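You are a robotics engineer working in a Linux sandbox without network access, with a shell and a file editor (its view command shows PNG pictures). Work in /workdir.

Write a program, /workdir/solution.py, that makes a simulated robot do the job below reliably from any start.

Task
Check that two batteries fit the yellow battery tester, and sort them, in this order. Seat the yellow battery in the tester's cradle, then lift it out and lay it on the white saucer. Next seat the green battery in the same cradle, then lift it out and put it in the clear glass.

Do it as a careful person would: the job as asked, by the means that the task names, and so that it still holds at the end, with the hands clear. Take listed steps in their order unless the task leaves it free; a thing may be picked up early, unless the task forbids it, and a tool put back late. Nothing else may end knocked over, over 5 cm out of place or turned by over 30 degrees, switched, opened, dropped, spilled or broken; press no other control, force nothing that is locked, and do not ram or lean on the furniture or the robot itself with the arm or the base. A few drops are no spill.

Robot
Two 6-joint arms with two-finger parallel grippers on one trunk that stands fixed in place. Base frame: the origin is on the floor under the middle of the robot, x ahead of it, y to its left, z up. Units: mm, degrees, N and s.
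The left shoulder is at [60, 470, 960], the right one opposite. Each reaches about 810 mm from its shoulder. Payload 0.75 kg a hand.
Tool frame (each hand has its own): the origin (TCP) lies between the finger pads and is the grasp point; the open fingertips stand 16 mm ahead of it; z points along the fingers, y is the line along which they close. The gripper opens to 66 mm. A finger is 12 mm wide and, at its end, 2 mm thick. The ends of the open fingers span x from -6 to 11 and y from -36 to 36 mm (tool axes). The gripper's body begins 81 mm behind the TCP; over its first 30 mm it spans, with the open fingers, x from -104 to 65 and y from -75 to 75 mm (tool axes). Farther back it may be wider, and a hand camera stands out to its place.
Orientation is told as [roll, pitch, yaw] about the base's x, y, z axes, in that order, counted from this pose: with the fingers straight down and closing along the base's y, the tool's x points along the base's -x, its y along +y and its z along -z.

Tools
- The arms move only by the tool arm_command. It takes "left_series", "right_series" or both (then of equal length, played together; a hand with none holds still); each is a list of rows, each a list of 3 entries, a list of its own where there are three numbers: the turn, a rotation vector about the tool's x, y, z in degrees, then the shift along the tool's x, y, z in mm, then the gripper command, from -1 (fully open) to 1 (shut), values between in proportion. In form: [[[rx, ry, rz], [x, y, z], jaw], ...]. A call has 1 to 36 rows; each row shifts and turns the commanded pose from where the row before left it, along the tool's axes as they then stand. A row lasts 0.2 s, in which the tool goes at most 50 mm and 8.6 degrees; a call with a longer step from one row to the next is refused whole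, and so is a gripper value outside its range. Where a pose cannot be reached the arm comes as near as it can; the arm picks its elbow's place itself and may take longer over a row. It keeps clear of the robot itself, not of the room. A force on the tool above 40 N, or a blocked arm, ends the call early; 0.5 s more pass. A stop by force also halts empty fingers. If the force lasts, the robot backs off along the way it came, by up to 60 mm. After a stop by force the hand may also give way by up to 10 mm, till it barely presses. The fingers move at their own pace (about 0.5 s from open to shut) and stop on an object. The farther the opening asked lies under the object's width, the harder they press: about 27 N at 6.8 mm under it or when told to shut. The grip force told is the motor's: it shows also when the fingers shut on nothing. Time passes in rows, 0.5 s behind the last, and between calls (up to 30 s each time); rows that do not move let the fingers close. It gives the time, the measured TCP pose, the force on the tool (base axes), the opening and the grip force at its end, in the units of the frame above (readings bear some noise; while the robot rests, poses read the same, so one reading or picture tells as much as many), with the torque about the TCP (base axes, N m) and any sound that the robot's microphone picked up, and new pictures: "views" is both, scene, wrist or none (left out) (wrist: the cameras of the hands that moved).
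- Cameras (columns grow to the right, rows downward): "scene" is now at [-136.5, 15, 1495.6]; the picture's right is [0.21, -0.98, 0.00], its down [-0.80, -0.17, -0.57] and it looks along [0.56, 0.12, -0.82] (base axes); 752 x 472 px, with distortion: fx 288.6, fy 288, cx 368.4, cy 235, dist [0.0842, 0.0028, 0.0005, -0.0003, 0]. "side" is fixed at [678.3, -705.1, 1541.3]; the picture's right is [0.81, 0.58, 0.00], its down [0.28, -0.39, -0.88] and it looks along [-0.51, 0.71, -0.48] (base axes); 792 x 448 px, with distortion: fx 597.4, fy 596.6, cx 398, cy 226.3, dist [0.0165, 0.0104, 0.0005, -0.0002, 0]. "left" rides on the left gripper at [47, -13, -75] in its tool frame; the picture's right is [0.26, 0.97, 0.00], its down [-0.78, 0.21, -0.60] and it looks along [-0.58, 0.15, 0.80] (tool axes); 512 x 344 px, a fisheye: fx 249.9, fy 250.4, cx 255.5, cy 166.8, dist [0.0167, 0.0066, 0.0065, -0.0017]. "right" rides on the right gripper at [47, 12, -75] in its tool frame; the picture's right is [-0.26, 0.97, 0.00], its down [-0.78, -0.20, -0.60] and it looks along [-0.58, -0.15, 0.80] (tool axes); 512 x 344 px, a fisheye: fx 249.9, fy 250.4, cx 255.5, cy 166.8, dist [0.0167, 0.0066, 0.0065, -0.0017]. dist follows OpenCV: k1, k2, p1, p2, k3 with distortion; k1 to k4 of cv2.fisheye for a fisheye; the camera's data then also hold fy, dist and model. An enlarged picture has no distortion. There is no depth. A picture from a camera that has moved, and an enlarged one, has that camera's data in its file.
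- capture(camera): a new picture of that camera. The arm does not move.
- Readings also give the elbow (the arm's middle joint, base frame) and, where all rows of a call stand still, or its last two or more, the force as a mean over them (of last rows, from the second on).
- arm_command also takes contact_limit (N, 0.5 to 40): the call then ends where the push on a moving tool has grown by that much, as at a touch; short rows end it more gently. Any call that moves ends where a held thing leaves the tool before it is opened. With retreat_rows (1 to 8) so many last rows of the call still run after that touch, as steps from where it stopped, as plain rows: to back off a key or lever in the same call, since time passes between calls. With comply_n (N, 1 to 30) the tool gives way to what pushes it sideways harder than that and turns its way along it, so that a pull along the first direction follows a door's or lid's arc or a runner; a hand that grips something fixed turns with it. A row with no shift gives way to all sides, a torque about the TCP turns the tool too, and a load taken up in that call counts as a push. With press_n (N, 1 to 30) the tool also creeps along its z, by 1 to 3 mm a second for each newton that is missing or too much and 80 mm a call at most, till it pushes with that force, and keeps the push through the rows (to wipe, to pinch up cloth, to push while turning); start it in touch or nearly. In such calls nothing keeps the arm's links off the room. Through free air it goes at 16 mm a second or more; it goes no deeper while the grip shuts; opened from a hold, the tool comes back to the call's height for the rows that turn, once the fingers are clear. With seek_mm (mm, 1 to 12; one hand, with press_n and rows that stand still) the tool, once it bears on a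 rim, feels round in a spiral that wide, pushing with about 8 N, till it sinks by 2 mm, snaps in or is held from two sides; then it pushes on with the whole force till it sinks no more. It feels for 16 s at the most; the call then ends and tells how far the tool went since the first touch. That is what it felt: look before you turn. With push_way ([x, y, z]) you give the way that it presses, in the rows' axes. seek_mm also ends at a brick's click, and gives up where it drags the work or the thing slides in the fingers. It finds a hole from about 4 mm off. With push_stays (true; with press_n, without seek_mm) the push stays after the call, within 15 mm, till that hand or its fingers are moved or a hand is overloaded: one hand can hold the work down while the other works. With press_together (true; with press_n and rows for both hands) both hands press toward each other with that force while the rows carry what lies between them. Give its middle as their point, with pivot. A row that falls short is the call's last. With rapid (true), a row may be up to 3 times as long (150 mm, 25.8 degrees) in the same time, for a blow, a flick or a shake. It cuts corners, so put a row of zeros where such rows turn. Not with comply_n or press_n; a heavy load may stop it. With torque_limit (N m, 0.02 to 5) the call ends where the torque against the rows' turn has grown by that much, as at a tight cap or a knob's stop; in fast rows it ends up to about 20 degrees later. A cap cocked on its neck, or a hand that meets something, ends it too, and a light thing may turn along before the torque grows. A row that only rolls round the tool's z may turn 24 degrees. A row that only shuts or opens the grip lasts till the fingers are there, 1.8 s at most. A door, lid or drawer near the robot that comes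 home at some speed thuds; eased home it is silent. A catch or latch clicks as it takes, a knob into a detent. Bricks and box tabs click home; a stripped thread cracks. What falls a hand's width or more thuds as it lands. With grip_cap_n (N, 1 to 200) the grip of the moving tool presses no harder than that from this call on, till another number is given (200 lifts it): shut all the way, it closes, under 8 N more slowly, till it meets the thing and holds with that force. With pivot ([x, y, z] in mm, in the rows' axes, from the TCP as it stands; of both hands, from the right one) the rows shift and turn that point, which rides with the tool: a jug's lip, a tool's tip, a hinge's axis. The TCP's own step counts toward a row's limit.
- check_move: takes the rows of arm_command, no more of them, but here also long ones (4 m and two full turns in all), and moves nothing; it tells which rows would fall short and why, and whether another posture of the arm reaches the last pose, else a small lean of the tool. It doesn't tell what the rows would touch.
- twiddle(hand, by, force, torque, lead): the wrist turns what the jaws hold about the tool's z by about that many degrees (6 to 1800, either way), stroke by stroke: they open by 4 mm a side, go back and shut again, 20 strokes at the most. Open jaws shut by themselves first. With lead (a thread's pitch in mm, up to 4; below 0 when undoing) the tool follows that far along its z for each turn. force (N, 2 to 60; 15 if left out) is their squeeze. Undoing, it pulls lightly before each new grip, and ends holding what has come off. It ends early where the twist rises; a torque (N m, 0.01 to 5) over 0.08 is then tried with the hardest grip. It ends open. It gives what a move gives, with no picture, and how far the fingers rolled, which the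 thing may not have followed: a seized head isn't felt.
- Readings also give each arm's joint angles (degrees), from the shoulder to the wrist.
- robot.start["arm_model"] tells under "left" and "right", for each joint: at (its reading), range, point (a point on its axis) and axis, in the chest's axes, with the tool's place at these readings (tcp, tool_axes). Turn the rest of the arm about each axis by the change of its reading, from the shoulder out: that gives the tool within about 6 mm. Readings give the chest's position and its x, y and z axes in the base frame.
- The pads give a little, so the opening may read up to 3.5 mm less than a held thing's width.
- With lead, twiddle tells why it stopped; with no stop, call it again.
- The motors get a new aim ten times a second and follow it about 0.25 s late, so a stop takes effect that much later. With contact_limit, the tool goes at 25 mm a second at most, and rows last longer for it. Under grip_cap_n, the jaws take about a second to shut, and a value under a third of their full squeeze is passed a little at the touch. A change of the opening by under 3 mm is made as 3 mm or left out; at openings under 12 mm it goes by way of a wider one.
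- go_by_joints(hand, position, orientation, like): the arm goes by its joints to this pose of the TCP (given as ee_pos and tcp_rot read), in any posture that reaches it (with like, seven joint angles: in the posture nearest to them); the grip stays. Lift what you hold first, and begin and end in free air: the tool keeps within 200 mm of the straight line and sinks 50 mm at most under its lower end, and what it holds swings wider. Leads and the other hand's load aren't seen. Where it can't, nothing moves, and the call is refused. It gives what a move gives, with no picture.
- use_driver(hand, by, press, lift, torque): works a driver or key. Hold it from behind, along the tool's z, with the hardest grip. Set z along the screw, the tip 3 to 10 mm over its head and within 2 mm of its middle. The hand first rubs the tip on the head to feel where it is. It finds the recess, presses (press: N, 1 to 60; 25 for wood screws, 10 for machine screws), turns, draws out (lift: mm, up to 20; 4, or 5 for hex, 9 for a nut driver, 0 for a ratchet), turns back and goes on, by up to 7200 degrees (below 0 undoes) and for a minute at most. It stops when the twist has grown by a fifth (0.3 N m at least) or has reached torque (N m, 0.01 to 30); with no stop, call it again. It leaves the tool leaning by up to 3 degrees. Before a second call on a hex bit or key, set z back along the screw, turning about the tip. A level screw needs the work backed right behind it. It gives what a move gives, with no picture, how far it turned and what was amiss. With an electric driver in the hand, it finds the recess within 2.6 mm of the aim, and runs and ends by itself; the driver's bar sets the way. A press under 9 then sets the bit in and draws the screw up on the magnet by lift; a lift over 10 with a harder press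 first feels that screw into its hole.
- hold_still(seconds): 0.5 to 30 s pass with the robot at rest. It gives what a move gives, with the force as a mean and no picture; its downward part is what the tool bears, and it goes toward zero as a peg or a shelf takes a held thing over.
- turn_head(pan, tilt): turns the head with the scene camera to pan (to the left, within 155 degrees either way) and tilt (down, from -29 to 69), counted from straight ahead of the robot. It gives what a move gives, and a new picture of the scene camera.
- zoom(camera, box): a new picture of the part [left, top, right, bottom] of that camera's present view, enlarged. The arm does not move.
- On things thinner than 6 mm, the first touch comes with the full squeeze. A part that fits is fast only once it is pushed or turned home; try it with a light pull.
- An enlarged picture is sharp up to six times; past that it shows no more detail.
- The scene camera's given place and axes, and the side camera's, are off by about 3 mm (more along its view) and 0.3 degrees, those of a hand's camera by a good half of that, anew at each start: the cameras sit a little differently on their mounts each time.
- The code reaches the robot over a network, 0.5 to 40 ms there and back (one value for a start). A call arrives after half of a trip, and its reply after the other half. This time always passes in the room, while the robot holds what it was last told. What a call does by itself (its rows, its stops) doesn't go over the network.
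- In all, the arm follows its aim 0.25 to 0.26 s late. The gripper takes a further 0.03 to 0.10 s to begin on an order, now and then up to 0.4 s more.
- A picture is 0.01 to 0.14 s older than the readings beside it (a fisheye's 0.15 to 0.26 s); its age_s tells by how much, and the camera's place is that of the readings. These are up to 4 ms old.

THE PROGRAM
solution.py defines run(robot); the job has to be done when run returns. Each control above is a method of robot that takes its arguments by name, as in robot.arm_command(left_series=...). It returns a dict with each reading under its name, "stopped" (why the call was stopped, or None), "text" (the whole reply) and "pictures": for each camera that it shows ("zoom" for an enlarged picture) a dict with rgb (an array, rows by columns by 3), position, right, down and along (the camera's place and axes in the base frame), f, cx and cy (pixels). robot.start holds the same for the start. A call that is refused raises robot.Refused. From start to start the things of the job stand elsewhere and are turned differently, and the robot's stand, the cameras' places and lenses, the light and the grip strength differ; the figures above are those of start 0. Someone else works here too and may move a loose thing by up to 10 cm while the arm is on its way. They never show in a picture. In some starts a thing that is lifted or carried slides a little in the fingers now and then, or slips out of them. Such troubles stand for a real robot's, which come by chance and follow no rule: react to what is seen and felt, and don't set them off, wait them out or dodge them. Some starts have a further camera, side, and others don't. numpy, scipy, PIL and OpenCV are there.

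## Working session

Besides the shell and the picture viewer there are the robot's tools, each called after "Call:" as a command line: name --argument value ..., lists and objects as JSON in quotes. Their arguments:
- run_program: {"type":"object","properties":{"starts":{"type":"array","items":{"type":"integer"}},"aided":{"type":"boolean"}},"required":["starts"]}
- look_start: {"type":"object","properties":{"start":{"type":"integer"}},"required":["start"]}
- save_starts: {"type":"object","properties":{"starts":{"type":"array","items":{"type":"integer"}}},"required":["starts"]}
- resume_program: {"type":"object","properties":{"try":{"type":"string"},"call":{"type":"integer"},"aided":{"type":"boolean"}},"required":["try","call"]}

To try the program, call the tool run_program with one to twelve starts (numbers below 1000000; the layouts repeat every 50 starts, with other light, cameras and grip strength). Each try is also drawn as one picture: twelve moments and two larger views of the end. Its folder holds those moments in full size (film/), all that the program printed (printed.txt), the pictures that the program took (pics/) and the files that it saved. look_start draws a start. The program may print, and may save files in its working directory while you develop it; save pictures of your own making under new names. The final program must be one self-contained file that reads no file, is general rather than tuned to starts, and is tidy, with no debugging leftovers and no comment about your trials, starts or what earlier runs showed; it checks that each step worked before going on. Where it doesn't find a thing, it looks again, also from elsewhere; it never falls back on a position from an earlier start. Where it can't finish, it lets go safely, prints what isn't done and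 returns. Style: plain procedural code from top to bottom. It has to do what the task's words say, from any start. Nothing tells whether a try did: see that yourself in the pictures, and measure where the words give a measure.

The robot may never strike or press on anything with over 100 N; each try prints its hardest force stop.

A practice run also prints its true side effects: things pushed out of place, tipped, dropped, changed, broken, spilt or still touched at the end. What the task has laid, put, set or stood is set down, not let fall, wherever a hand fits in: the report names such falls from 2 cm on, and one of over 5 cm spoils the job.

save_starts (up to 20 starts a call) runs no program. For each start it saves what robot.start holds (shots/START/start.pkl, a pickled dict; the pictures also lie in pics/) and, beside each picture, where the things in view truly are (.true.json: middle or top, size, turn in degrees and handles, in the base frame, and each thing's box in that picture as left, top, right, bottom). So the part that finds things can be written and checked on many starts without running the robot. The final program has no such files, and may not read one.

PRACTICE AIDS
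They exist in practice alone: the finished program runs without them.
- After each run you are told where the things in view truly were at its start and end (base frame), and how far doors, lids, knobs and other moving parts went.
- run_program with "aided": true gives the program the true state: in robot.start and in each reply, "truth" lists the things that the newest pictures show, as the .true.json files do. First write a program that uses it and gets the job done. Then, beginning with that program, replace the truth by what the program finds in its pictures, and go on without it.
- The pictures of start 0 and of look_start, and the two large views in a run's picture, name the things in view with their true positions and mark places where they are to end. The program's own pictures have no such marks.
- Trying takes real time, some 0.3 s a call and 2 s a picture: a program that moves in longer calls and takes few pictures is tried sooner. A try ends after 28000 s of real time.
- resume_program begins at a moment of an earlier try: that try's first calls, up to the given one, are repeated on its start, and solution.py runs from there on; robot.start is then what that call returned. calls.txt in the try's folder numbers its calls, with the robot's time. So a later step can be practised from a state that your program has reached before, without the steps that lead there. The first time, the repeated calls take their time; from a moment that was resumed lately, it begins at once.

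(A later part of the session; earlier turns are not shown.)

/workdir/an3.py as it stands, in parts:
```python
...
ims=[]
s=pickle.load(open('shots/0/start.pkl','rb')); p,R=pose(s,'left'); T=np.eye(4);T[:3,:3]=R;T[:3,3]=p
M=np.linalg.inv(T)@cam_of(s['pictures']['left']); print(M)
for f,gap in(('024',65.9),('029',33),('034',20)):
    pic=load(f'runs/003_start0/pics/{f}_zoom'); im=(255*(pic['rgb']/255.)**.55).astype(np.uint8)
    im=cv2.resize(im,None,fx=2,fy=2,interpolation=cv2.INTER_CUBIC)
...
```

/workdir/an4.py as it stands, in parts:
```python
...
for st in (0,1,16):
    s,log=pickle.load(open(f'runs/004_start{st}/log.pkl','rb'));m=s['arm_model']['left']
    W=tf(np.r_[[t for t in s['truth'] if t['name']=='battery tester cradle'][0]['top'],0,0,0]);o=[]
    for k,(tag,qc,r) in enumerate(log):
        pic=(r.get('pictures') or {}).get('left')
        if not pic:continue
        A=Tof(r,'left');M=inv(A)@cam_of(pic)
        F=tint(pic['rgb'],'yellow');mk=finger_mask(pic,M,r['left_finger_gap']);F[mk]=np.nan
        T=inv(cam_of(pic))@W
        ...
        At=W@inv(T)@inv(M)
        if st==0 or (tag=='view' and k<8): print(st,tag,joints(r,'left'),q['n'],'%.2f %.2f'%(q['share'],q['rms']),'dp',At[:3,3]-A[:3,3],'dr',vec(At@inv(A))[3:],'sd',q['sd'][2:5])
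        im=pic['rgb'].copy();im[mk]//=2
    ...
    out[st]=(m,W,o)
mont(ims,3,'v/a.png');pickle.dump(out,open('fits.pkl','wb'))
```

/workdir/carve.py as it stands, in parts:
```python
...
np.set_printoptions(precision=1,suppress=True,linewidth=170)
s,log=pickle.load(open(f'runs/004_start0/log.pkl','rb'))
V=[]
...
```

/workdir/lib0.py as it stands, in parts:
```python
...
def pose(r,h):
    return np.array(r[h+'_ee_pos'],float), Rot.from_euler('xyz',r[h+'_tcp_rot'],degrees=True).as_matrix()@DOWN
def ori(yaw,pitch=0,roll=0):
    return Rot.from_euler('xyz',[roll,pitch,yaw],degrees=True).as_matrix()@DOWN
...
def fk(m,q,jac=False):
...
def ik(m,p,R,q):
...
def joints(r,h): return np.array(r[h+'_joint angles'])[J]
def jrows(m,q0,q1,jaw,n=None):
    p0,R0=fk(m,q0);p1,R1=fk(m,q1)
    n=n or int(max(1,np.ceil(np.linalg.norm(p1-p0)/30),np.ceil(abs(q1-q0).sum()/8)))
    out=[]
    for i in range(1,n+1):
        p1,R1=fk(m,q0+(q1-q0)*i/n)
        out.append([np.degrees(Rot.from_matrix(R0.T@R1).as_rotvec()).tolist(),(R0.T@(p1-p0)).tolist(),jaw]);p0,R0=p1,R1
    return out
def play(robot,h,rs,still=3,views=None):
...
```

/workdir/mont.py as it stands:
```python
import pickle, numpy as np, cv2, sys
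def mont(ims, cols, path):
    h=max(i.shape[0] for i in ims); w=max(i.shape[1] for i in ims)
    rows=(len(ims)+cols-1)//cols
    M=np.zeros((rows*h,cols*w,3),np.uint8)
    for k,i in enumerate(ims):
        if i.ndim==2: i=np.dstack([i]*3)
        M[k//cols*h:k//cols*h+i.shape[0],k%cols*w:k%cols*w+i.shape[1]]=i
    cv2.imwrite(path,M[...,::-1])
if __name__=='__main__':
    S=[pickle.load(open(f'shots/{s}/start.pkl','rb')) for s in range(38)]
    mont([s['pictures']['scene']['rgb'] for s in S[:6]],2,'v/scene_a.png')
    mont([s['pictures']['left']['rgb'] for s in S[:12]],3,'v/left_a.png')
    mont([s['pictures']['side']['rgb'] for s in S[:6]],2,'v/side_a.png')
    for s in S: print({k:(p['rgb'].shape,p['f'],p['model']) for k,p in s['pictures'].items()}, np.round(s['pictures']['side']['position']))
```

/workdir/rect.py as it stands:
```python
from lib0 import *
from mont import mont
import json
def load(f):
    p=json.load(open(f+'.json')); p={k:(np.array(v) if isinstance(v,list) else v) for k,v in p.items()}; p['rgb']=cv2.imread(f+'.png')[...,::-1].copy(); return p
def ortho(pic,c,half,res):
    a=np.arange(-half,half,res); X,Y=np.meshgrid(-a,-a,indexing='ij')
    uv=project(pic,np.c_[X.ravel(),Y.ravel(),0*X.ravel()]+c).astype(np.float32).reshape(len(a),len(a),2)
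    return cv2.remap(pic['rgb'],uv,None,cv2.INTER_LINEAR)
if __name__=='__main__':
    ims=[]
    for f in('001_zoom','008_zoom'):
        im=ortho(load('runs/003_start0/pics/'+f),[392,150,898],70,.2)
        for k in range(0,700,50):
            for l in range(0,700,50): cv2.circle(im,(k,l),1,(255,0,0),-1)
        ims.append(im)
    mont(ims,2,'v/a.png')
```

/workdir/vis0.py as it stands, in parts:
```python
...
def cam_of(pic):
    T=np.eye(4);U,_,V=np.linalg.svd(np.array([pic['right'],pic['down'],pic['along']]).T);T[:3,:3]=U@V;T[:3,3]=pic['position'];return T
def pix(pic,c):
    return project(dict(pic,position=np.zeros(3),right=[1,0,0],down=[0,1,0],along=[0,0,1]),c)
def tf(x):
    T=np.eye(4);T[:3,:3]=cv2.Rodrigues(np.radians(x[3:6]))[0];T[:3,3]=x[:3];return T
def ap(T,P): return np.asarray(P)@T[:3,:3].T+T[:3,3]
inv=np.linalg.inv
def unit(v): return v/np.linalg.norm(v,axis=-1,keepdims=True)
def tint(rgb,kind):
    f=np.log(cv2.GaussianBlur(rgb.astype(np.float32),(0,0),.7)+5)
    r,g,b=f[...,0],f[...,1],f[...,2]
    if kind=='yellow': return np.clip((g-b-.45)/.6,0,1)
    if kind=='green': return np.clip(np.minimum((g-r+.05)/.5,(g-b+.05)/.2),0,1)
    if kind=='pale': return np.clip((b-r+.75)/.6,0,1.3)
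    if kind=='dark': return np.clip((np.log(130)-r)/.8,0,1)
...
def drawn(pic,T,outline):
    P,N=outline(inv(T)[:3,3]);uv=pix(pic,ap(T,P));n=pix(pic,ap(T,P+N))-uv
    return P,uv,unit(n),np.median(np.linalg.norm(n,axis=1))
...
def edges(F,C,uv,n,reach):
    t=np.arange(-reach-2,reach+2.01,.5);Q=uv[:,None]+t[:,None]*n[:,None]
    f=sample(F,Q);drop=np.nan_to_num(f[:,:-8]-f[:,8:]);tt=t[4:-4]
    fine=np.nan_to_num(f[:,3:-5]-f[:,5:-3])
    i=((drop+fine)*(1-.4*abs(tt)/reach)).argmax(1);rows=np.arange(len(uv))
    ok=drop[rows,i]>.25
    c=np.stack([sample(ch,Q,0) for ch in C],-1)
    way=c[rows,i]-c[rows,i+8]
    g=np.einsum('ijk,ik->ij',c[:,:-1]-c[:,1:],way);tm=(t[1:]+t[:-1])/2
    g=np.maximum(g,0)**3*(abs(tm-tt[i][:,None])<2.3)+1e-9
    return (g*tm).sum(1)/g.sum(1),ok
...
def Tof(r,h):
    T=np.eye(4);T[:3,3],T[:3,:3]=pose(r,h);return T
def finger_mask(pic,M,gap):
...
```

View /workdir/v/a.png

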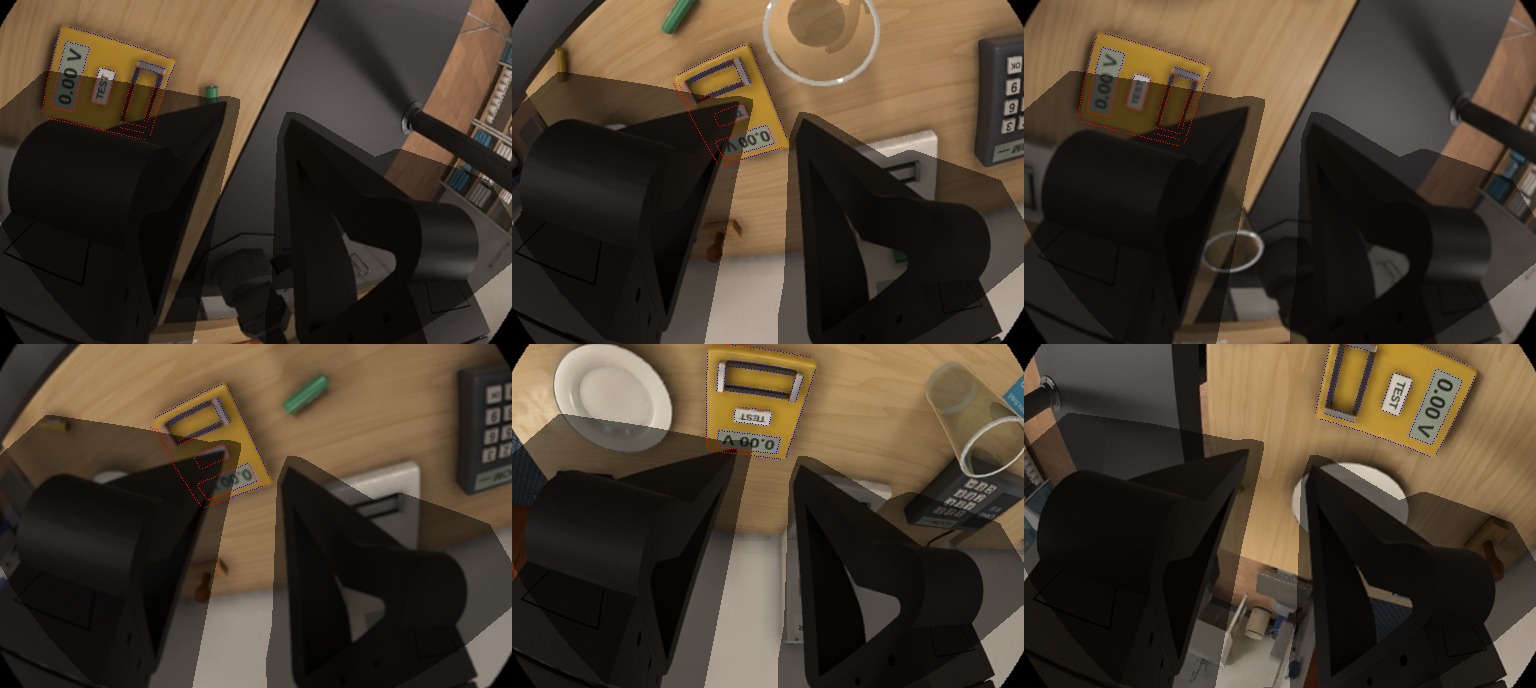

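```bash
cd /workdir && cat > ba.py <<'E'
from vis0 import *
import vis0
np.set_printoptions(precision=2,suppress=True,linewidth=170)
def bo(c,h,r,axes,eye,sign,cnt,keys=None):
    c=np.array(c,float);h=np.maximum(np.array(h,float)-r,0);P=[];N=[];I=np.eye(3);K=[]
    for a in axes:
        b,d=(a+1)%3,(a+2)%3
        for s in(-1,1):
            for t in(-1,1):
                if keys is None:
                    if (s*(eye-c)[b]>h[b])==(t*(eye-c)[d]>h[d]):continue
                elif (a,s,t) not in keys: continue
                K.append((a,s,t))
                p=c+s*h[b]*I[b]+t*h[d]*I[d]+np.outer(np.linspace(1.5-h[a],h[a]-1.5,cnt[a]),I[a])
                n=unit(np.cross(I[a],p-eye));n*=np.sign(n@(s*I[b]+t*I[d]))[:,None]
                P.append(p+r*n);N.append(sign*n)
    return np.vstack(P),np.vstack(N),K
names='bx hx hy r rh rr rx kx khx khy kh dx dhx dhy dz ey ew ez'.split()
g0=np.array([38,60,45,4,4,.8,12,40,8,17,4,76,12,32,.4,31,3,7.7]);gs=np.array([1,1,1,2,1,.5,.3,1,1,1,1,1,1,1,1,.5,.5,1])
def outl(g,eye,keys=None):
    bx,hx,hy,r,rh,rr,rx,kx,khx,khy,kh,dx,dhx,dhy,dz,ey,ew,ez=g
    Q=[[[bx,0,-9],[hx,hy,9],r,(0,1),1,(30,24)],[[rx,0,rh/2],[2,25,rh/2],rr,(1,),-1,(0,14)],[[-rx,0,rh/2],[2,25,rh/2],rr,(1,),-1,(0,14)],[[kx,0,kh/2],[khx,khy,kh/2],1,(0,1),-1,(5,10)],[[dx,0,dz],[dhx,dhy,0],0,(0,1),-1,(7,18)],[[0,ey,ez],[14,ew,0],0,(0,),-1,(8,)],[[0,-ey,ez],[14,ew,0],0,(0,),-1,(8,)]]
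    o=[bo(c,h,r,a,eye,s,n,None if keys is None else keys[i]) for i,(c,h,r,a,s,n) in enumerate(Q)]
    return np.vstack([a[0] for a in o]),np.vstack([a[1] for a in o]),[a[2] for a in o],np.hstack([[i]*len(a[0]) for i,a in enumerate(o)])
fits=pickle.load(open('fits.pkl','rb'));V=[]
def FK(m,q):
    T=np.eye(4);T[:3,3],T[:3,:3]=fk(m,q);return T
for si,st in enumerate((0,1,16)):
    s,log=pickle.load(open(f'runs/004_start{st}/log.pkl','rb'));m,W,o=fits[st]
    L=[r for t,q,r in log if (r.get('pictures') or {}).get('left')]
    for r,(tag,q,A,M,T,qq,qc) in zip(L,o):
        if tag!='view' or qq['n']<100:continue
        pic=r['pictures']['left'];F=tint(pic['rgb'],'yellow');F[finger_mask(pic,M,r['left_finger_gap'])]=np.nan
        C=cv2.split(cv2.GaussianBlur(pic['rgb'].astype(np.float32),(0,0),.6))
        eye=inv(T)[:3,3];P,N,K,part=outl(g0,eye)
        P,uv,n,k=drawn(pic,T,lambda e:(P,N));d,ok=edges(F,C,uv,n,2.5)
        V.append((si,m,W,q,M,pic,eye,K,uv+d[:,None]*n,n,ok,part))
def rv(x,v,extra=np.zeros(6)):
    si,m,W,q,M,pic,eye,K,goal,n,ok,part=v;e=x[18+13*si:31+13*si]
    T=inv(FK(m,q+e[:6])@M@tf(e[6:12]))@W@tf(extra)
    return (((pix(pic,ap(T,outl(x[:18],eye,K)[0]))-goal)*n).sum(1)+e[12])[ok]
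x0=np.r_[g0,np.zeros(39)];sg=np.r_[gs,np.tile([2,2,2,2,2,2,1.5,1.5,1.5,.2,.2,.2,.5],3)];x=x0.copy()
for it in range(6):
    H=np.diag(1/sg**2);b=H@(x-x0)
    for v in V:
        r=rv(x,v);idx=list(range(18))+list(range(18+13*v[0],31+13*v[0]));Jm=np.zeros((len(r),len(x)))
        for i in idx: Jm[:,i]=(rv(x+.01*np.eye(len(x))[i],v)-r)*100
        w=1/(1+(r/(5 if it<2 else .6))**2);H+=Jm.T@(Jm*w[:,None]);b+=Jm.T@(w*r)
    x-=np.linalg.solve(H,b)
print(dict(zip(names,np.round(x[:18],2).tolist())));print(x[18:].reshape(3,13))
for si in range(3): print(np.array([rv(x,v).std() for v in V if v[0]==si]))
for v in V[:14]:
    o=least_squares(lambda e:rv(x,v,np.r_[e,0,0,0]),np.zeros(3),loss='cauchy',f_scale=.5);o2=least_squares(lambda e:rv(x,v,e),np.zeros(6),loss='cauchy',f_scale=.5);print(o.x,o2.x,'%.2f'%o2.fun.std())
R=np.hstack([rv(x,v) for v in V]);Pp=np.hstack([v[-1][v[-2]] for v in V])
print([(round(R[Pp==i].mean(),2),round(R[Pp==i].std(),2)) for i in range(7)])
E
time python3 ba.py
```

```text
{'bx': 37.75, 'hx': 59.68, 'hy': 44.32, 'r': 3.99, 'rh': 3.2, 'rr': 0.18, 'rx': 11.97, 'kx': 39.91, 'khx': 7.76, 'khy': 16.72, 'kh': 3.87, 'dx': 75.06, 'dhx': 12.15, 'dhy': 32.18, 'dz': -0.2, 'ey': 31.04, 'ew': 2.82, 'ez': 6.25}
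[[-0.54 -0.18  0.1   0.44  0.79  0.54  2.05  0.46  2.25 -0.16 -0.05 -0.09 -0.03]
 [ 1.46  0.51 -0.45 -2.95 -0.39  0.33  1.8  -0.26 -1.35 -0.12  0.14  0.06 -0.16]
 [ 1.29  0.15  0.09 -3.16 -0.74 -0.56  1.67  0.3   0.02  0.04  0.26  0.17 -0.01]]
[0.51 0.25 0.54 1.   0.33 0.53 0.71 0.65 0.46 0.29 0.37 0.5  0.39 0.37 0.34 0.47 0.88 0.7 ]
[0.42 0.36 0.96 1.41 0.38 0.45 0.77 0.34 0.46 0.42 0.99 0.24 0.41 0.38 0.34 0.29 0.3  1.56 1.01 0.61]
[0.38 0.52 1.01 0.27 0.34 0.74 0.46 0.46 0.95 0.25 0.35 0.39 0.4  0.26 1.41 0.94 0.35]
[-0.1   0.35 -0.12] [-0.39  0.05 -1.76  1.5  -1.77  0.49] 0.22
[-0.25 -0.01  0.23] [-0.2   0.05  0.1  -0.49 -0.27 -0.01] 0.22
[-0.19 -0.45  0.41] [-0.2  -0.73  0.58  0.01  0.15  0.57] 0.43
[ 0.18 -0.33 -0.31] [ 0.26 -1.91 -0.75 -5.39 -1.17 -0.34] 0.61
[ 0.09  0.04 -0.16] [ 0.08 -0.22 -0.38  0.05 -0.2   0.33] 0.30
[-0.66 -0.02  0.14] [-0.56 -0.26  0.95 -0.97  0.13  0.37] 0.19
[ 1.88 -2.8  -4.97] [ 2.09 -3.49 -7.95  0.17 -1.78  0.34] 0.43
[-0.09  2.23  2.41] [-0.2   2.59  3.63  0.68  0.32 -0.05] 0.30
[-0.33  0.57  0.86] [-0.42  0.71  1.4   0.49  0.24 -0.01] 0.41
[ 0.19  0.21 -0.46] [ 0.15  0.16 -1.06 -0.17 -0.6   0.08] 0.20
[-0.23 -0.45  0.32] [-0.1  -0.46 -0.08 -0.   -0.23  0.01] 0.23
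[-0.32 -0.11  1.25] [-0.28 -0.19  1.24 -0.24  0.05  0.22] 0.22
[-0.58  1.62  2.7 ] [-0.6   1.71  2.93  0.19 -0.32  0.37] 0.23
[ 0.07 -0.4  -0.68] [ 0.07 -0.59 -1.41 -0.34 -0.55  0.25] 0.27
[(np.float64(0.2), np.float64(0.89)), (np.float64(-0.03), np.float64(0.26)), (np.float64(-0.01), np.float64(0.3)), (np.float64(-0.02), np.float64(0.35)), (np.float64(-0.0), np.float64(0.28)), (np.float64(-0.02), np.float64(0.43)), (np.float64(0.08), np.float64(0.44))]
real	0m13.627s
user	0m13.581s
sys	0m0.113s
```

```bash
cd /workdir && cat >> ba.py <<'E'
from mont import mont
ims=[]
for v in [V[3],V[6],V[0],V[21],V[35],V[52]]:
    si,m,W,q,M,pic,eye,K,goal,n,ok,part=v;e=x[18+13*si:31+13*si]
    T=inv(FK(m,q+e[:6])@M@tf(e[6:12]))@W;uv=pix(pic,ap(T,outl(x[:18],eye,K)[0]))
    c=np.clip(uv.mean(0).astype(int)-64,0,[384,216]);im=cv2.resize(pic['rgb'][c[1]:c[1]+128,c[0]:c[0]+128],None,fx=4,fy=4,interpolation=cv2.INTER_CUBIC)
    for u,g,o in zip(uv,goal,ok):
        cv2.circle(im,tuple(np.round((u-c)*4+1.5).astype(int)),1,(255,0,0),-1)
        if o:cv2.circle(im,tuple(np.round((g-c)*4+1.5).astype(int)),1,(0,0,255),-1)
    ims.append(im)
mont(ims,3,'v/a.png')
E
python3 ba.py >/dev/null
```

```text
(no output)
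```

View /workdir/v/a.png

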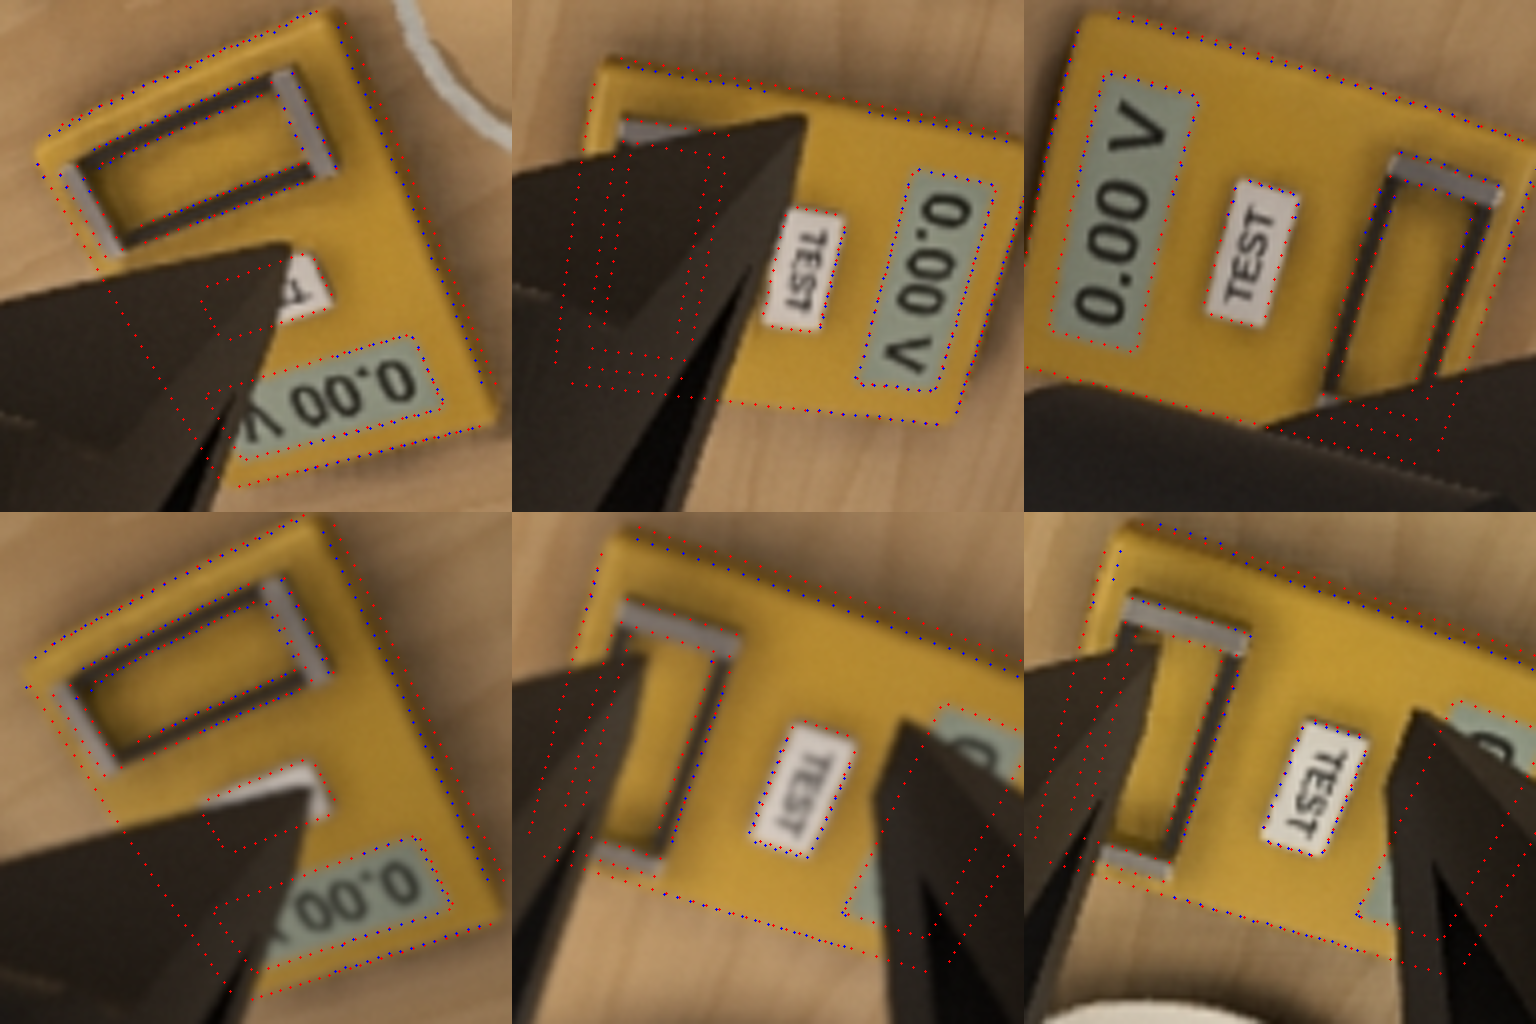

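```bash
cd /workdir && cat lib0.py > solution.py; cat >> solution.py <<'E'
def run(robot):
    s=robot.start; m=s['arm_model']['left']; log=[]
    cr=np.array([t for t in s['truth'] if t['name']=='battery tester cradle'][0]['top'])
    q=ik(m,*pose(s,'left'),joints(s,'left'))
    def go(q1,jaw,tag,still=3,n=None):
        nonlocal q
        r=play(robot,'left',jrows(m,q,q1,jaw,n),still); q=q1.copy(); r.pop('truth',None); log.append((tag,q.copy(),r)); return r
    def to(p,R,yaw,jaw,tag):
        g=q.copy(); g[5]=g[0]+yaw
        return go(ik(m,np.array(p,float),R,g),jaw,tag,6)
    rng=np.random.default_rng(2)
    to(cr+[0,0,200],ori(-90),-90,-1,'base')
    for k in range(14):
        yaw=-90+rng.uniform(-40,40)+(90 if k>9 else 0)
        R=Rot.from_rotvec([rng.uniform(-5,25),rng.uniform(-15,10),0],degrees=True).as_matrix()@ori(yaw)
        r=to(cr+np.r_[rng.uniform(0,40),rng.uniform(-40,0),rng.uniform(50,120)],R,yaw,[-1,0,.55][k%3],'view')
        r['pictures']={'left':robot.zoom(camera='left',box=[126,0,386,230])['pictures']['zoom']}
    to(cr+[0,0,150],ori(-90),-90,0,'base')
    R=ori(-90);p=cr+[0,0,100]
    to(p,R,-90,0,'base')
    for d,n,cnt in(([0,0,-.01],1,6),([0,0,-.3],1,14),([0,0,-2],1,8),([0,0,-2],6,8),([0,0,0],1,3),([.3,0,0],1,16)):
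        for i in range(cnt):
            p=p+d;go(ik(m,p,R,q),0,f'{d}{n}',3,n)
    pickle.dump((s,log),open('log.pkl','wb'))
    r=robot.check_move(left_series=[[[0,0,0],[0,0,-10],0]]);r.pop('truth',None);print(r)
    r=robot.check_move(left_series=[[[0,0,0],[-300,0,-10],0]]);r.pop('truth',None);print(r)
    r=robot.arm_command(left_series=[[[0,0,0],[-30,0,-10],0]]*10);print(r['stopped'],'|',r['text'][:500])
    r=robot.arm_command(left_series=[[[0,0,0],[30,0,0],0]]);print(r['stopped'],'|',r['text'][:100])
E
```

```text
(no output)
```

Call:
run_program --starts '[3]' --aided true

```text
start 3: the program ran to its end; ended at 146 s after 90 calls; force stops 0; side effects: none; picture: runs/005_start3/film.png
truly, at the start (base frame, mm): rechargeable battery middle [259.0, 34.0, 887.0], turned -150.0 degrees; battery tester cradle top [352.0, 150.0, 898.0], turned 0.0 degrees; saucer middle [410.0, -90.0, 889.0], turned 178.0 degrees; rechargeable battery middle [252.0, 135.0, 887.0], turned -179.0 degrees; water glass middle [332.0, 335.0, 926.0], turned 92.0 degrees; battery test button middle [392.0, 150.0, 900.0], slid to -0.0 (shut 0.0, open 2.0); battery tester middle [390.0, 150.0, 893.0], turned -90.0 degrees; encoder enter key middle [404.0, 443.0, 917.0], slid to -0.0 (shut 0.0, open 2.0); encoder nine key middle [427.0, 443.0, 917.0], slid to -0.0 (shut 0.0, open 2.0); encoder zero key middle [404.0, 468.0, 917.0], slid to -0.0 (shut 0.0, open 2.0); encoder six key middle [450.0, 443.0, 917.0], slid to -0.0 (shut 0.0, open 2.0); encoder eight key middle [427.0, 468.0, 917.0], slid to -0.0 (shut 0.0, open 2.0); encoder three key middle [473.0, 443.0, 917.0], slid to -0.0 (shut 0.0, open 2.0); returned key card middle [278.0, 460.0, 880.0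], turned -98.0 degrees; encoder five key middle [450.0, 468.0, 917.0], slid to -0.0 (shut 0.0, open 2.0); encoder clear key middle [404.0, 493.0, 917.0], slid to -0.0 (shut 0.0, open 2.0)
truly, at the end (base frame, mm): rechargeable battery middle [259.0, 34.0, 887.0], turned -150.0 degrees; battery tester cradle top [352.0, 150.0, 898.0], turned 0.0 degrees; saucer middle [410.0, -90.0, 889.0], turned 178.0 degrees; rechargeable battery middle [252.0, 135.0, 887.0], turned -179.0 degrees; water glass middle [332.0, 335.0, 926.0], turned 92.0 degrees; battery test button middle [392.0, 150.0, 900.0], slid to -0.0 (shut 0.0, open 2.0); battery tester middle [390.0, 150.0, 893.0], turned -90.0 degrees; rubber stamp middle [578.0, 30.0, 914.0], turned -90.0 degrees; ink pad middle [568.0, -100.0, 885.0], turned -90.0 degrees; stationery drawer middle [358.0, 20.0, 701.0], slid to 0.0 (shut 0.0, open 296.0); battery charger switch middle [631.0, 300.0, 935.0], turned to -8.0 degrees (shut -8.0, open 8.0); encoder enter key middle [404.0, 443.0, 917.0], slid to -0.0 (shut 0.0, open 2.0); encoder three key middle [473.0, 443.0, 917.0], slid to -0.0 (shut 0.0, open 2.0); encoder zero key middle [404.0, 468.0, 917.0], slid to -0.0 (shut 0.0, open 2.0); returned key card middle [278.0, 460.0, 880.0], turned -98.0 degrees
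truly, parts that move: battery test button slides from 0 (shut) to 2 (open) mm: -0 at the start, -0 to -0 on the way, -0 at the end; encoder enter key slides from 0 (shut) to 2 (open) mm: -0 at the start, -0 to -0 on the way, -0 at the end; encoder nine key slides from 0 (shut) to 2 (open) mm: -0 at the start, -0 to -0 on the way, -0 at the end; encoder zero key slides from 0 (shut) to 2 (open) mm: -0 at the start, -0 to -0 on the way, -0 at the end; encoder six key slides from 0 (shut) to 2 (open) mm: -0 at the start, -0 to -0 on the way, -0 at the end; encoder eight key slides from 0 (shut) to 2 (open) mm: -0 at the start, -0 to -0 on the way, -0 at the end; encoder three key slides from 0 (shut) to 2 (open) mm: -0 at the start, -0 to -0 on the way, -0 at the end; encoder five key slides from 0 (shut) to 2 (open) mm: -0 at the start, -0 to -0 on the way, -0 at the end
{'stopped': None, 'text': 'every row is in reach', 'every row is in reach': '', 'pictures': {}}
{'stopped': None, 'text': 'left hand would fall short: row 1 (row 1: the arm is stretched; short by 137.0 mm and 0.0 degrees; no clear posture reaches the last pose from here)', 'left hand would fall short': 'row 1 (row 1: the arm is stretched; short by 137.0 mm and 0.0 degrees; no clear posture reaches the last pose from here)', 'pictures': {}}
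None | clock: 144.6
left_ee_pos: [357.1, 6.7, 1011.5]
left_tcp_rot: [0.2, 0.1, -89.9]
left_wrist_force: [-7.9, 13.6, -3.4]
left_wrist_torque: [-0.15, -0.09, -0.07]
left_finger_gap: 33.0
left_finger_force: 0.1
left_joint angles: [57.4, 51.5, 0.0, 16.8, -0.3, 111.7, -32.6]
left_elbow: [206.1, 241.0, 1099.9]
left hand out of reach, approached as far as the arm can: row 5 (row 5: the arm is stretched; short by 7.0 mm and 0.0 degrees)
right_ee_pos: [300.1, -470.2, 1157.3]
right_tcp_rot: [-0.1, 0.4, 0.2]
rig
None | clock: 145.8
left_ee_pos: [356.4, 32.8, 994.4]
left_tcp_rot: [-0.9, 1.7, -89.7]
left_wrist_force: [1
```

```bash
cd /workdir && cat > an1.py <<'E'
from lib0 import *
np.set_printoptions(precision=2,suppress=True,linewidth=170)
s,log=pickle.load(open(f'runs/005_start3/log.pkl','rb')); m=s['arm_model']['left']
prev=joints(s,'left')
for i,(tag,qc,r) in enumerate(log):
    q=ik(m,*pose(r,'left'),joints(r,'left'))
    if tag!='view': print(tag,pose(r,'left')[0]-fk(m,qc)[0],'moved',q-prev)
    prev=q
print({k:(v if k!='rgb' else v.shape) for k,v in log[2][2]['pictures']['left'].items()})
E
python3 an1.py
```

```text
base [-0.1  2.6  0.4] moved [ 10.04  19.37 -13.44   0.01  -6.36 -79.53]
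base [  0.4  -2.2 -13.8] moved [  -6.82   -2.81   -5.9    17.63    7.26 -113.55]
base [ 0.4 -2.1 -7.3] moved [-0.02 -0.    8.33  0.03 -9.1   0.01]
[0, 0, -0.01]1 [ 0.4  -2.1  -7.29] moved [0. 0. 0. 0. 0. 0.]
[0, 0, -0.01]1 [ 0.4  -2.1  -7.28] moved [0. 0. 0. 0. 0. 0.]
[0, 0, -0.01]1 [ 0.4  -2.1  -7.27] moved [0. 0. 0. 0. 0. 0.]
[0, 0, -0.01]1 [ 0.4  -2.1  -7.26] moved [0. 0. 0. 0. 0. 0.]
[0, 0, -0.01]1 [ 0.4  -2.1  -7.25] moved [0. 0. 0. 0. 0. 0.]
[0, 0, -0.01]1 [ 0.4  -2.1  -7.24] moved [0. 0. 0. 0. 0. 0.]
[0, 0, -0.3]1 [ 0.5  -2.3  -7.34] moved [ 0.01 -0.04  0.14 -0.01 -0.24  0.01]
[0, 0, -0.3]1 [ 0.5  -2.3  -7.04] moved [0. 0. 0. 0. 0. 0.]
[0, 0, -0.3]1 [ 0.6  -2.4  -6.74] moved [-0.    0.03 -0.04 -0.    0.01 -0.  ]
[0, 0, -0.3]1 [ 0.6  -2.4  -6.44] moved [0. 0. 0. 0. 0. 0.]
[0, 0, -0.3]1 [ 0.7  -2.4  -6.74] moved [-0.04 -0.02  0.15  0.07 -0.2  -0.05]
[0, 0, -0.3]1 [ 0.7  -2.4  -6.44] moved [0. 0. 0. 0. 0. 0.]
[0, 0, -0.3]1 [ 0.7  -2.4  -6.14] moved [0. 0. 0. 0. 0. 0.]
[0, 0, -0.3]1 [ 0.7  -2.4  -5.84] moved [0. 0. 0. 0. 0. 0.]
[0, 0, -0.3]1 [ 0.2  -2.   -7.04] moved [ 0.01  0.02  0.27  0.01 -0.14  0.01]
[0, 0, -0.3]1 [ 0.2  -2.   -6.74] moved [0. 0. 0. 0. 0. 0.]
[0, 0, -0.3]1 [ 0.3  -2.2  -6.74] moved [ 0.04  0.01  0.05 -0.07 -0.12  0.05]
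[0, 0, -0.3]1 [ 0.3  -2.2  -6.44] moved [0. 0. 0. 0. 0. 0.]
[0, 0, -0.3]1 [ 0.3  -2.2  -6.14] moved [0. 0. 0. 0. 0. 0.]
[0, 0, -0.3]1 [ 0.5  -2.1  -6.34] moved [-0.03  0.03  0.06 -0.   -0.08 -0.03]
[0, 0, -2]1 [ 0.4  -2.   -5.94] moved [-0.03 -0.03  0.35  0.07 -0.4  -0.04]
[0, 0, -2]1 [ 0.2  -1.9  -6.14] moved [ 0.04 -0.02  0.45 -0.07 -0.5   0.06]
[0, 0, -2]1 [ 0.   -1.8  -6.04] moved [ 0.01  0.02  0.34 -0.   -0.36  0.01]
[0, 0, -2]1 [ 0.1  -1.9  -4.24] moved [ 0.   -0.06  0.13 -0.01 -0.21  0.  ]
[0, 0, -2]1 [ 0.   -1.9  -4.04] moved [ 0.01  0.05  0.28 -0.   -0.33  0.01]
[0, 0, -2]1 [ 0.2  -1.4  -3.94] moved [-0.06  0.02  0.34 -0.   -0.36 -0.06]
[0, 0, -2]1 [ 0.4  -1.7  -2.44] moved [ 0.01 -0.01  0.11 -0.01 -0.24  0.01]
[0, 0, -2]1 [ 0.2  -1.5  -2.54] moved [-0.03 -0.03  0.45  0.07 -0.5  -0.04]
[0, 0, -2]6 [-0.4  -1.1  -2.74] moved [ 0.05 -0.    0.43 -0.07 -0.35  0.07]
[0, 0, -2]6 [-0.2  -1.1  -2.34] moved [-0.05  0.04  0.26  0.07 -0.37 -0.06]
[0, 0, -2]6 [ 0.1  -1.4  -0.34] moved [ 0.   -0.01  0.02 -0.01 -0.15  0.  ]
[0, 0, -2]6 [ 0.3  -1.6   0.16] moved [ 0.    0.02  0.26 -0.01 -0.42  0.  ]
[0, 0, -2]6 [-0.1  -1.4   1.06] moved [ 0.02 -0.03  0.27 -0.   -0.23  0.02]
[0, 0, -2]6 [ 0.1  -1.6   1.56] moved [ 0.    0.02  0.26 -0.01 -0.42  0.  ]
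[0, 0, -2]6 [-0.1  -1.4   1.66] moved [-0.03 -0.02  0.41  0.07 -0.46 -0.04]
[0, 0, -2]6 [ 0.3  -1.8   3.56] moved [ 0.03 -0.03  0.06 -0.08 -0.24  0.05]
[0, 0, 0]1 [ 0.3  -1.8   3.56] moved [0. 0. 0. 0. 0. 0.]
[0, 0, 0]1 [ 0.3  -1.8   3.56] moved [0. 0. 0. 0. 0. 0.]
[0, 0, 0]1 [ 0.3  -1.8   3.56] moved [0. 0. 0. 0. 0. 0.]
[0.3, 0, 0]1 [ 0.   -1.8   3.56] moved [0. 0. 0. 0. 0. 0.]
[0.3, 0, 0]1 [-0.3  -1.8   3.56] moved [0. 0. 0. 0. 0. 0.]
[0.3, 0, 0]1 [-0.6  -1.8   3.56] moved [0. 0. 0. 0. 0. 0.]
[0.3, 0, 0]1 [-0.9  -1.8   3.56] moved [0. 0. 0. 0. 0. 0.]
[0.3, 0, 0]1 [-1.2  -1.8   3.56] moved [0. 0. 0. 0. 0. 0.]
[0.3, 0, 0]1 [-1.2  -1.6   3.26] moved [-0.05  0.02  0.02  0.   -0.05 -0.05]
[0.3, 0, 0]1 [-1.1  -1.3   3.26] moved [-0.07  0.01 -0.01  0.    0.   -0.07]
[0.3, 0, 0]1 [-1.2  -1.1   3.36] moved [-0.04 -0.01 -0.01  0.    0.02 -0.04]
[0.3, 0, 0]1 [-1.5  -1.1   3.36] moved [0. 0. 0. 0. 0. 0.]
[0.3, 0, 0]1 [-1.8  -1.1   3.36] moved [0. 0. 0. 0. 0. 0.]
[0.3, 0, 0]1 [-1.7  -0.7   3.36] moved [-0.07 -0.    0.01  0.   -0.   -0.07]
[0.3, 0, 0]1 [-2.   -0.7   3.36] moved [0. 0. 0. 0. 0. 0.]
[0.3, 0, 0]1 [-1.9  -0.3   3.26] moved [-0.07 -0.    0.02 -0.   -0.02  0.03]
[0.3, 0, 0]1 [-2.2  -0.2   3.26] moved [-0.01 -0.01  0.02  0.   -0.01 -0.01]
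[0.3, 0, 0]1 [-2.4  -0.2   2.96] moved [-0.01  0.12 -0.12  0.01  0.14 -0.02]
[0.3, 0, 0]1 [-1.9  -0.1   1.96] moved [-0.09  0.13  0.    0.   -0.13 -0.09]
{'position': array([ 377.8,  182.3, 1021.7]), 'right': array([ 0.98, -0.17,  0.13]), 'down': array([-0.21, -0.77,  0.6 ]), 'along': array([-0.  , -0.61, -0.79]), 'f': 379.3, 'cx': 254.5, 'cy': 366.2, 'age_s': 0.219, 'rgb': (512, 512, 3)}
```

```bash
cd /workdir && cat > fing.py <<'E'
from vis0 import *
from rect import load
from mont import mont
np.set_printoptions(precision=2,suppress=True,linewidth=170)
def corners(g,gap,s):
    return np.array([[g[4*k+i],s*(gap/2+g[4*k+2+j]),(16,-28)[k]] for k in(0,1) for j in(0,1) for i in(0,1)])
def outl(g,gap,eye,keys=None):
    P=[];N=[];K=[]
    for s in(-1,1):
        c=corners(g,gap,s)
        for a in range(3):
            for i in range(8):
                if i>>a&1 or i>=4 or a==1:continue
                A,B=c[i],c[i|1<<a];n=unit(np.cross(B-A,A-eye));d=(c-A)@n
                if keys is None:
                    if d.max()>1e-6 and d.min()<-1e-6:continue
                elif (s,a,i) not in keys:continue
                K.append((s,a,i));t=np.linspace(.1,.9,16 if a==2 else 6)[:,None]
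                P.append(A+t*(B-A));N.append(np.tile(-n*np.sign(d.sum()),(len(t),1)))
    return np.vstack(P),np.vstack(N),K
V=[]
s=pickle.load(open('shots/0/start.pkl','rb'));M=inv(Tof(s,'left'))@cam_of(s['pictures']['left'])
for f,gap in(('024',65.9),('029',33),('034',20)):V.append((0,load(f'runs/003_start0/pics/{f}_zoom'),gap,inv(M)))
s,log=pickle.load(open(f'runs/005_start3/log.pkl','rb'));M=inv(Tof(s,'left'))@cam_of(s['pictures']['left'])
for t,q,r in log[1:7]:V.append((1,r['pictures']['left'],r['left_finger_gap'],inv(M)))
s,log=pickle.load(open(f'runs/004_start0/log.pkl','rb'))
for t,q,r in log:
    if t=='carve':V.append((len(V)-7,r['pictures']['zoom'],r['left_finger_gap'],inv(cam_of(r['pictures']['zoom']))@tf([3.5,0,6.8,0,0,0])@Tof(r,'left')))
g0=np.array([-1.5,8.5,-1,1,-21.5,20,.5,17]);nv=V[-1][0]+1
x0=np.r_[g0,np.zeros(6*nv)];sg=np.r_[[3]*8,np.tile([2,2,2,.2,.2,.2],2),np.tile([3,3,3,1,1,1],nv-2)];x=x0.copy()
Tv=lambda x,v:v[3]@tf(x[8+6*v[0]:14+6*v[0]])
for reach in(14,10,6,4,3,3):
    H=np.diag(1/sg**2);b=H@(x-x0);rm=[]
    for v in V:
        pic=v[1];F=tint(pic['rgb'],'dark');C=cv2.split(cv2.GaussianBlur(pic['rgb'].astype(np.float32),(0,0),.6))
        T=Tv(x,v);eye=inv(T)[:3,3];P,N,K=outl(x,v[2],eye);P,uv,n,k=drawn(pic,T,lambda e:(P,N));d,ok=edges(F,C,uv,n,reach);goal=uv+d[:,None]*n
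        rv=lambda x:((pix(pic,ap(Tv(x,v),outl(x,v[2],eye,K)[0]))-goal)*n).sum(1)[ok]
        r=rv(x);Jm=np.zeros((len(r),len(x)));rm.append(np.median(abs(r)))
        for i in list(range(8))+list(range(8+6*v[0],14+6*v[0])):Jm[:,i]=(rv(x+.01*np.eye(len(x))[i])-r)*100
        w=1/(1+(r/(reach/4))**2);H+=Jm.T@(Jm*w[:,None]);b+=Jm.T@(w*r)
    x-=np.linalg.solve(H,b)
print(x[:8],x[8:].reshape(-1,6)[:4],np.array(rm),sep='\n')
ims=[]
for v in V[9::2]:
    im=(255*(v[1]['rgb']/255.)**.6).astype(np.uint8);T=Tv(x,v)
    B=[corners(x,v[2],s) for s in(-1,1)]
    for lo,hi in(((-33,-32,-56),(33,32,-41)),((-23,-32,-81),(23,32,-56)),((-32,-78,-100),(12,78,-76)),((-108,-24,-135),(-55,24,-88)),((44,-24,-94),(66,-3,-72)),((-40,-26,-200),(20,26,-100))):
        B.append(np.array([[(lo,hi)[i][0],(lo,hi)[j][1],(lo,hi)[k][2]] for k in(0,1) for j in(0,1) for i in(0,1)]))
    for c in B:
        uv=np.round(pix(v[1],ap(T,c))).astype(int)
        for a in range(3):
            for i in range(8):cv2.line(im,tuple(uv[i]),tuple(uv[i|1<<a]),(255,0,0))
    ims.append(im[:,100:640])
mont(ims,3,'v/a.png')
E
python3 fing.py
python3 - <<'E'
import re
s=open('/workdir/vis0.py').read()
s=s.replace("""    g=np.maximum(g,0)**3*(abs(tm-tt[i][:,None])<2.3)+1e-9""","""    g=np.maximum(g,0)*np.maximum(np.nan_to_num(f[:,:-1]-f[:,1:]),0)**2*(abs(tm-tt[i][:,None])<2.3)+1e-9""")
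open('/workdir/vis0.py','w').write(s)
s=open('/workdir/an4.py').read().replace("(0,1,16)","(3,)").replace("004_","005_").replace("st==0 or","st==3 or")
open('/workdir/an4.py','w').write(s)
s=open('/workdir/ba.py').read().replace("(0,1,16)","(3,)").replace("004_","005_").split("from mont")[0].replace("for si in range(3)","for si in range(1)")
open('/workdir/ba.py','w').write(s)
E
python3 an4.py; python3 ba.py; python3 fing.py >/dev/null
```

```text
[ -1.29   8.63  -0.15   1.53 -17.5   17.21   4.34  21.3 ]
[[ 1.23 -1.79 -0.79  0.03 -0.05  0.3 ]
 [ 0.13 -0.43 -1.73  0.03 -0.07  0.27]
 [ 0.77 -0.54  0.34 -0.21 -0.6  -1.08]
 [ 0.51  0.17  0.59  0.15 -0.61 -0.2 ]]
[0.12 0.15 0.13 0.12 0.09 0.16 0.1  0.15 0.13 0.13 0.15 0.06 0.05 0.29 0.09 0.1  0.06 0.07 0.07 0.24 0.07]
3 view [ 48.   22.3  70.3   1.1  93.6 -60.6] 311 0.86 0.33 dp [0.  1.3 0.1] dr [ 0.2  1.2 -1.1] sd [0.2 0.2 0.2]
3 view [ 48.4  19.1  86.   -4.3  68.8 -65. ] 204 0.77 0.40 dp [ 1.1  1.8 -1.1] dr [ 0.3  1.3 -0.9] sd [0.1 0.1 0.1]
3 view [ 51.1  24.9  68.4 -13.1  95.7 -44.5] 153 0.92 0.29 dp [ 0.3  1.8 -0.2] dr [ 0.6  1.5 -0.8] sd [0.6 0.5 0.4]
3 view [ 48.6  17.5  79.8  -5.5  80.8 -49.2] 321 0.90 0.38 dp [ 0.3  2.  -1. ] dr [ 0.   1.1 -0.9] sd [0.2 0.2 0.2]
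3 view [ 54.4  38.1  55.6 -16.1 102.7 -51.3] 224 0.81 0.42 dp [ 0.5  2.8 -0.5] dr [ 0.   1.8 -0.7] sd [0.2 0.2 0.2]
3 view [ 51.   38.2  53.8 -12.6 107.3 -64.9] 146 0.80 0.38 dp [ 2.   2.3 -0.2] dr [ 0.2  2.7 -0.6] sd [0.3 0.3 0.3]
3 view [ 48.3  30.9  62.3  -4.1 102.4 -41.2] 293 0.92 0.33 dp [0.2 1.8 0.1] dr [ 0.2  1.6 -1. ] sd [0.2 0.2 0.2]
3 view [ 49.9  29.1  69.8  -4.6  91.8 -13.7] 237 0.95 0.37 dp [ 0.2  2.3 -0.5] dr [ 0.2  1.3 -0.9] sd [0.2 0.2 0.1]
3 view [ 44.6  19.1  76.4   4.1  85.1 -77.8] 261 0.80 0.36 dp [0.9 1.1 0. ] dr [-0.1  1.4 -1.2] sd [0.2 0.2 0.2]
3 view [ 52.9  38.6  53.8 -15.3 106.5 -48.4] 259 0.85 0.39 dp [ 0.6  2.9 -0.3] dr [ 0.1  1.8 -0.7] sd [0.2 0.2 0.2]
3 view [50.8 23.8 69.3 -0.5 88.9 24.3] 252 0.91 0.26 dp [-0.1  2.9 -0.5] dr [-0.   1.2 -1.1] sd [0.2 0.2 0.2]
3 view [50.5 24.9 64.5 -7.7 95.5 18.1] 252 0.94 0.36 dp [-0.3  2.5 -0.6] dr [ 0.3  1.1 -1. ] sd [0.2 0.3 0.2]
3 view [49.5 25.6 72.5 -7.7 91.1 69.8] 274 0.85 0.33 dp [-0.5  3.  -0.7] dr [ 0.2  1.3 -1. ] sd [0.1 0.2 0.1]
3 view [ 54.7  19.1  79.1 -18.   85.1  71.6] 249 0.86 0.24 dp [-0.   3.  -1.9] dr [ 0.7  1.3 -0.6] sd [0.1 0.2 0.1]
{'bx': 37.83, 'hx': 59.87, 'hy': 44.91, 'r': 4.92, 'rh': 4.34, 'rr': 1.65, 'rx': 12.02, 'kx': 39.91, 'khx': 8.03, 'khy': 16.93, 'kh': 3.67, 'dx': 74.95, 'dhx': 12.09, 'dhy': 32.04, 'dz': 0.27, 'ey': 30.84, 'ew': 2.93, 'ez': 7.0}
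[[-0.51  0.17 -0.25  0.81  0.81 -1.46  0.65 -0.7   1.78 -0.01 -0.07  0.02 -0.25]
 [ 0.    0.    0.    0.    0.    0.    0.    0.    0.    0.    0.    0.    0.  ]
 [ 0.    0.    0.    0.    0.    0.    0.    0.    0.    0.    0.    0.    0.  ]]
[0.35 0.56 0.27 0.42 0.59 0.6  0.25 0.39 0.6  0.45 0.66 0.25 0.41 0.64]
[ 0.06 -0.11 -0.08] [ 0.06 -0.18 -0.14 -0.17  0.03  0.15] 0.25
[-0.02 -0.04  0.2 ] [-0.03 -0.09  0.16  0.08 -0.06  0.08] 0.45
[-0.05 -0.06 -0.29] [-0.03 -0.07 -0.07 -0.25  0.12  0.03] 0.18
[0.01 0.2  0.21] [0.01 0.17 0.24 0.1  0.02 0.04] 0.26
[ 0.14  0.22 -0.1 ] [ 0.14  0.12 -0.21  0.35 -0.08  0.09] 0.28
[-0.14 -0.09 -0.22] [-0.14 -0.13 -0.34  0.15 -0.04  0.06] 0.32
[-0.05 -0.02 -0.15] [-0.05 -0.07 -0.23 -0.18 -0.1   0.13] 0.18
[-0.09  0.05 -0.24] [-0.09  0.01 -0.23 -0.09  0.    0.11] 0.19
[0.03 0.28 0.  ] [ 0.03  0.19  0.03 -0.05  0.09  0.14] 0.28
[-0.11 -0.04 -0.31] [-0.11 -0.12 -0.35  0.17 -0.    0.09] 0.26
[ 0.23 -0.18  0.07] [ 0.22 -0.27  0.08  0.09  0.06  0.17] 0.25
[-0.01  0.04 -0.06] [ 0.01 -0.01 -0.08  0.13  0.14  0.11] 0.23
[-0.17 -0.02  0.16] [-0.17 -0.04  0.15 -0.09 -0.03  0.08] 0.28
[-0.21  0.09  0.68] [-0.24  0.14  0.74 -0.16 -0.01 -0.1 ] 0.36
[(np.float64(-0.03), np.float64(0.54)), (np.float64(-0.08), np.float64(0.47)), (np.float64(-0.05), np.float64(0.5)), (np.float64(0.0), np.float64(0.33)), (np.float64(0.01), np.float64(0.44)), (np.float64(-0.01), np.float64(0.56)), (np.float64(0.03), np.float64(0.47))]
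```

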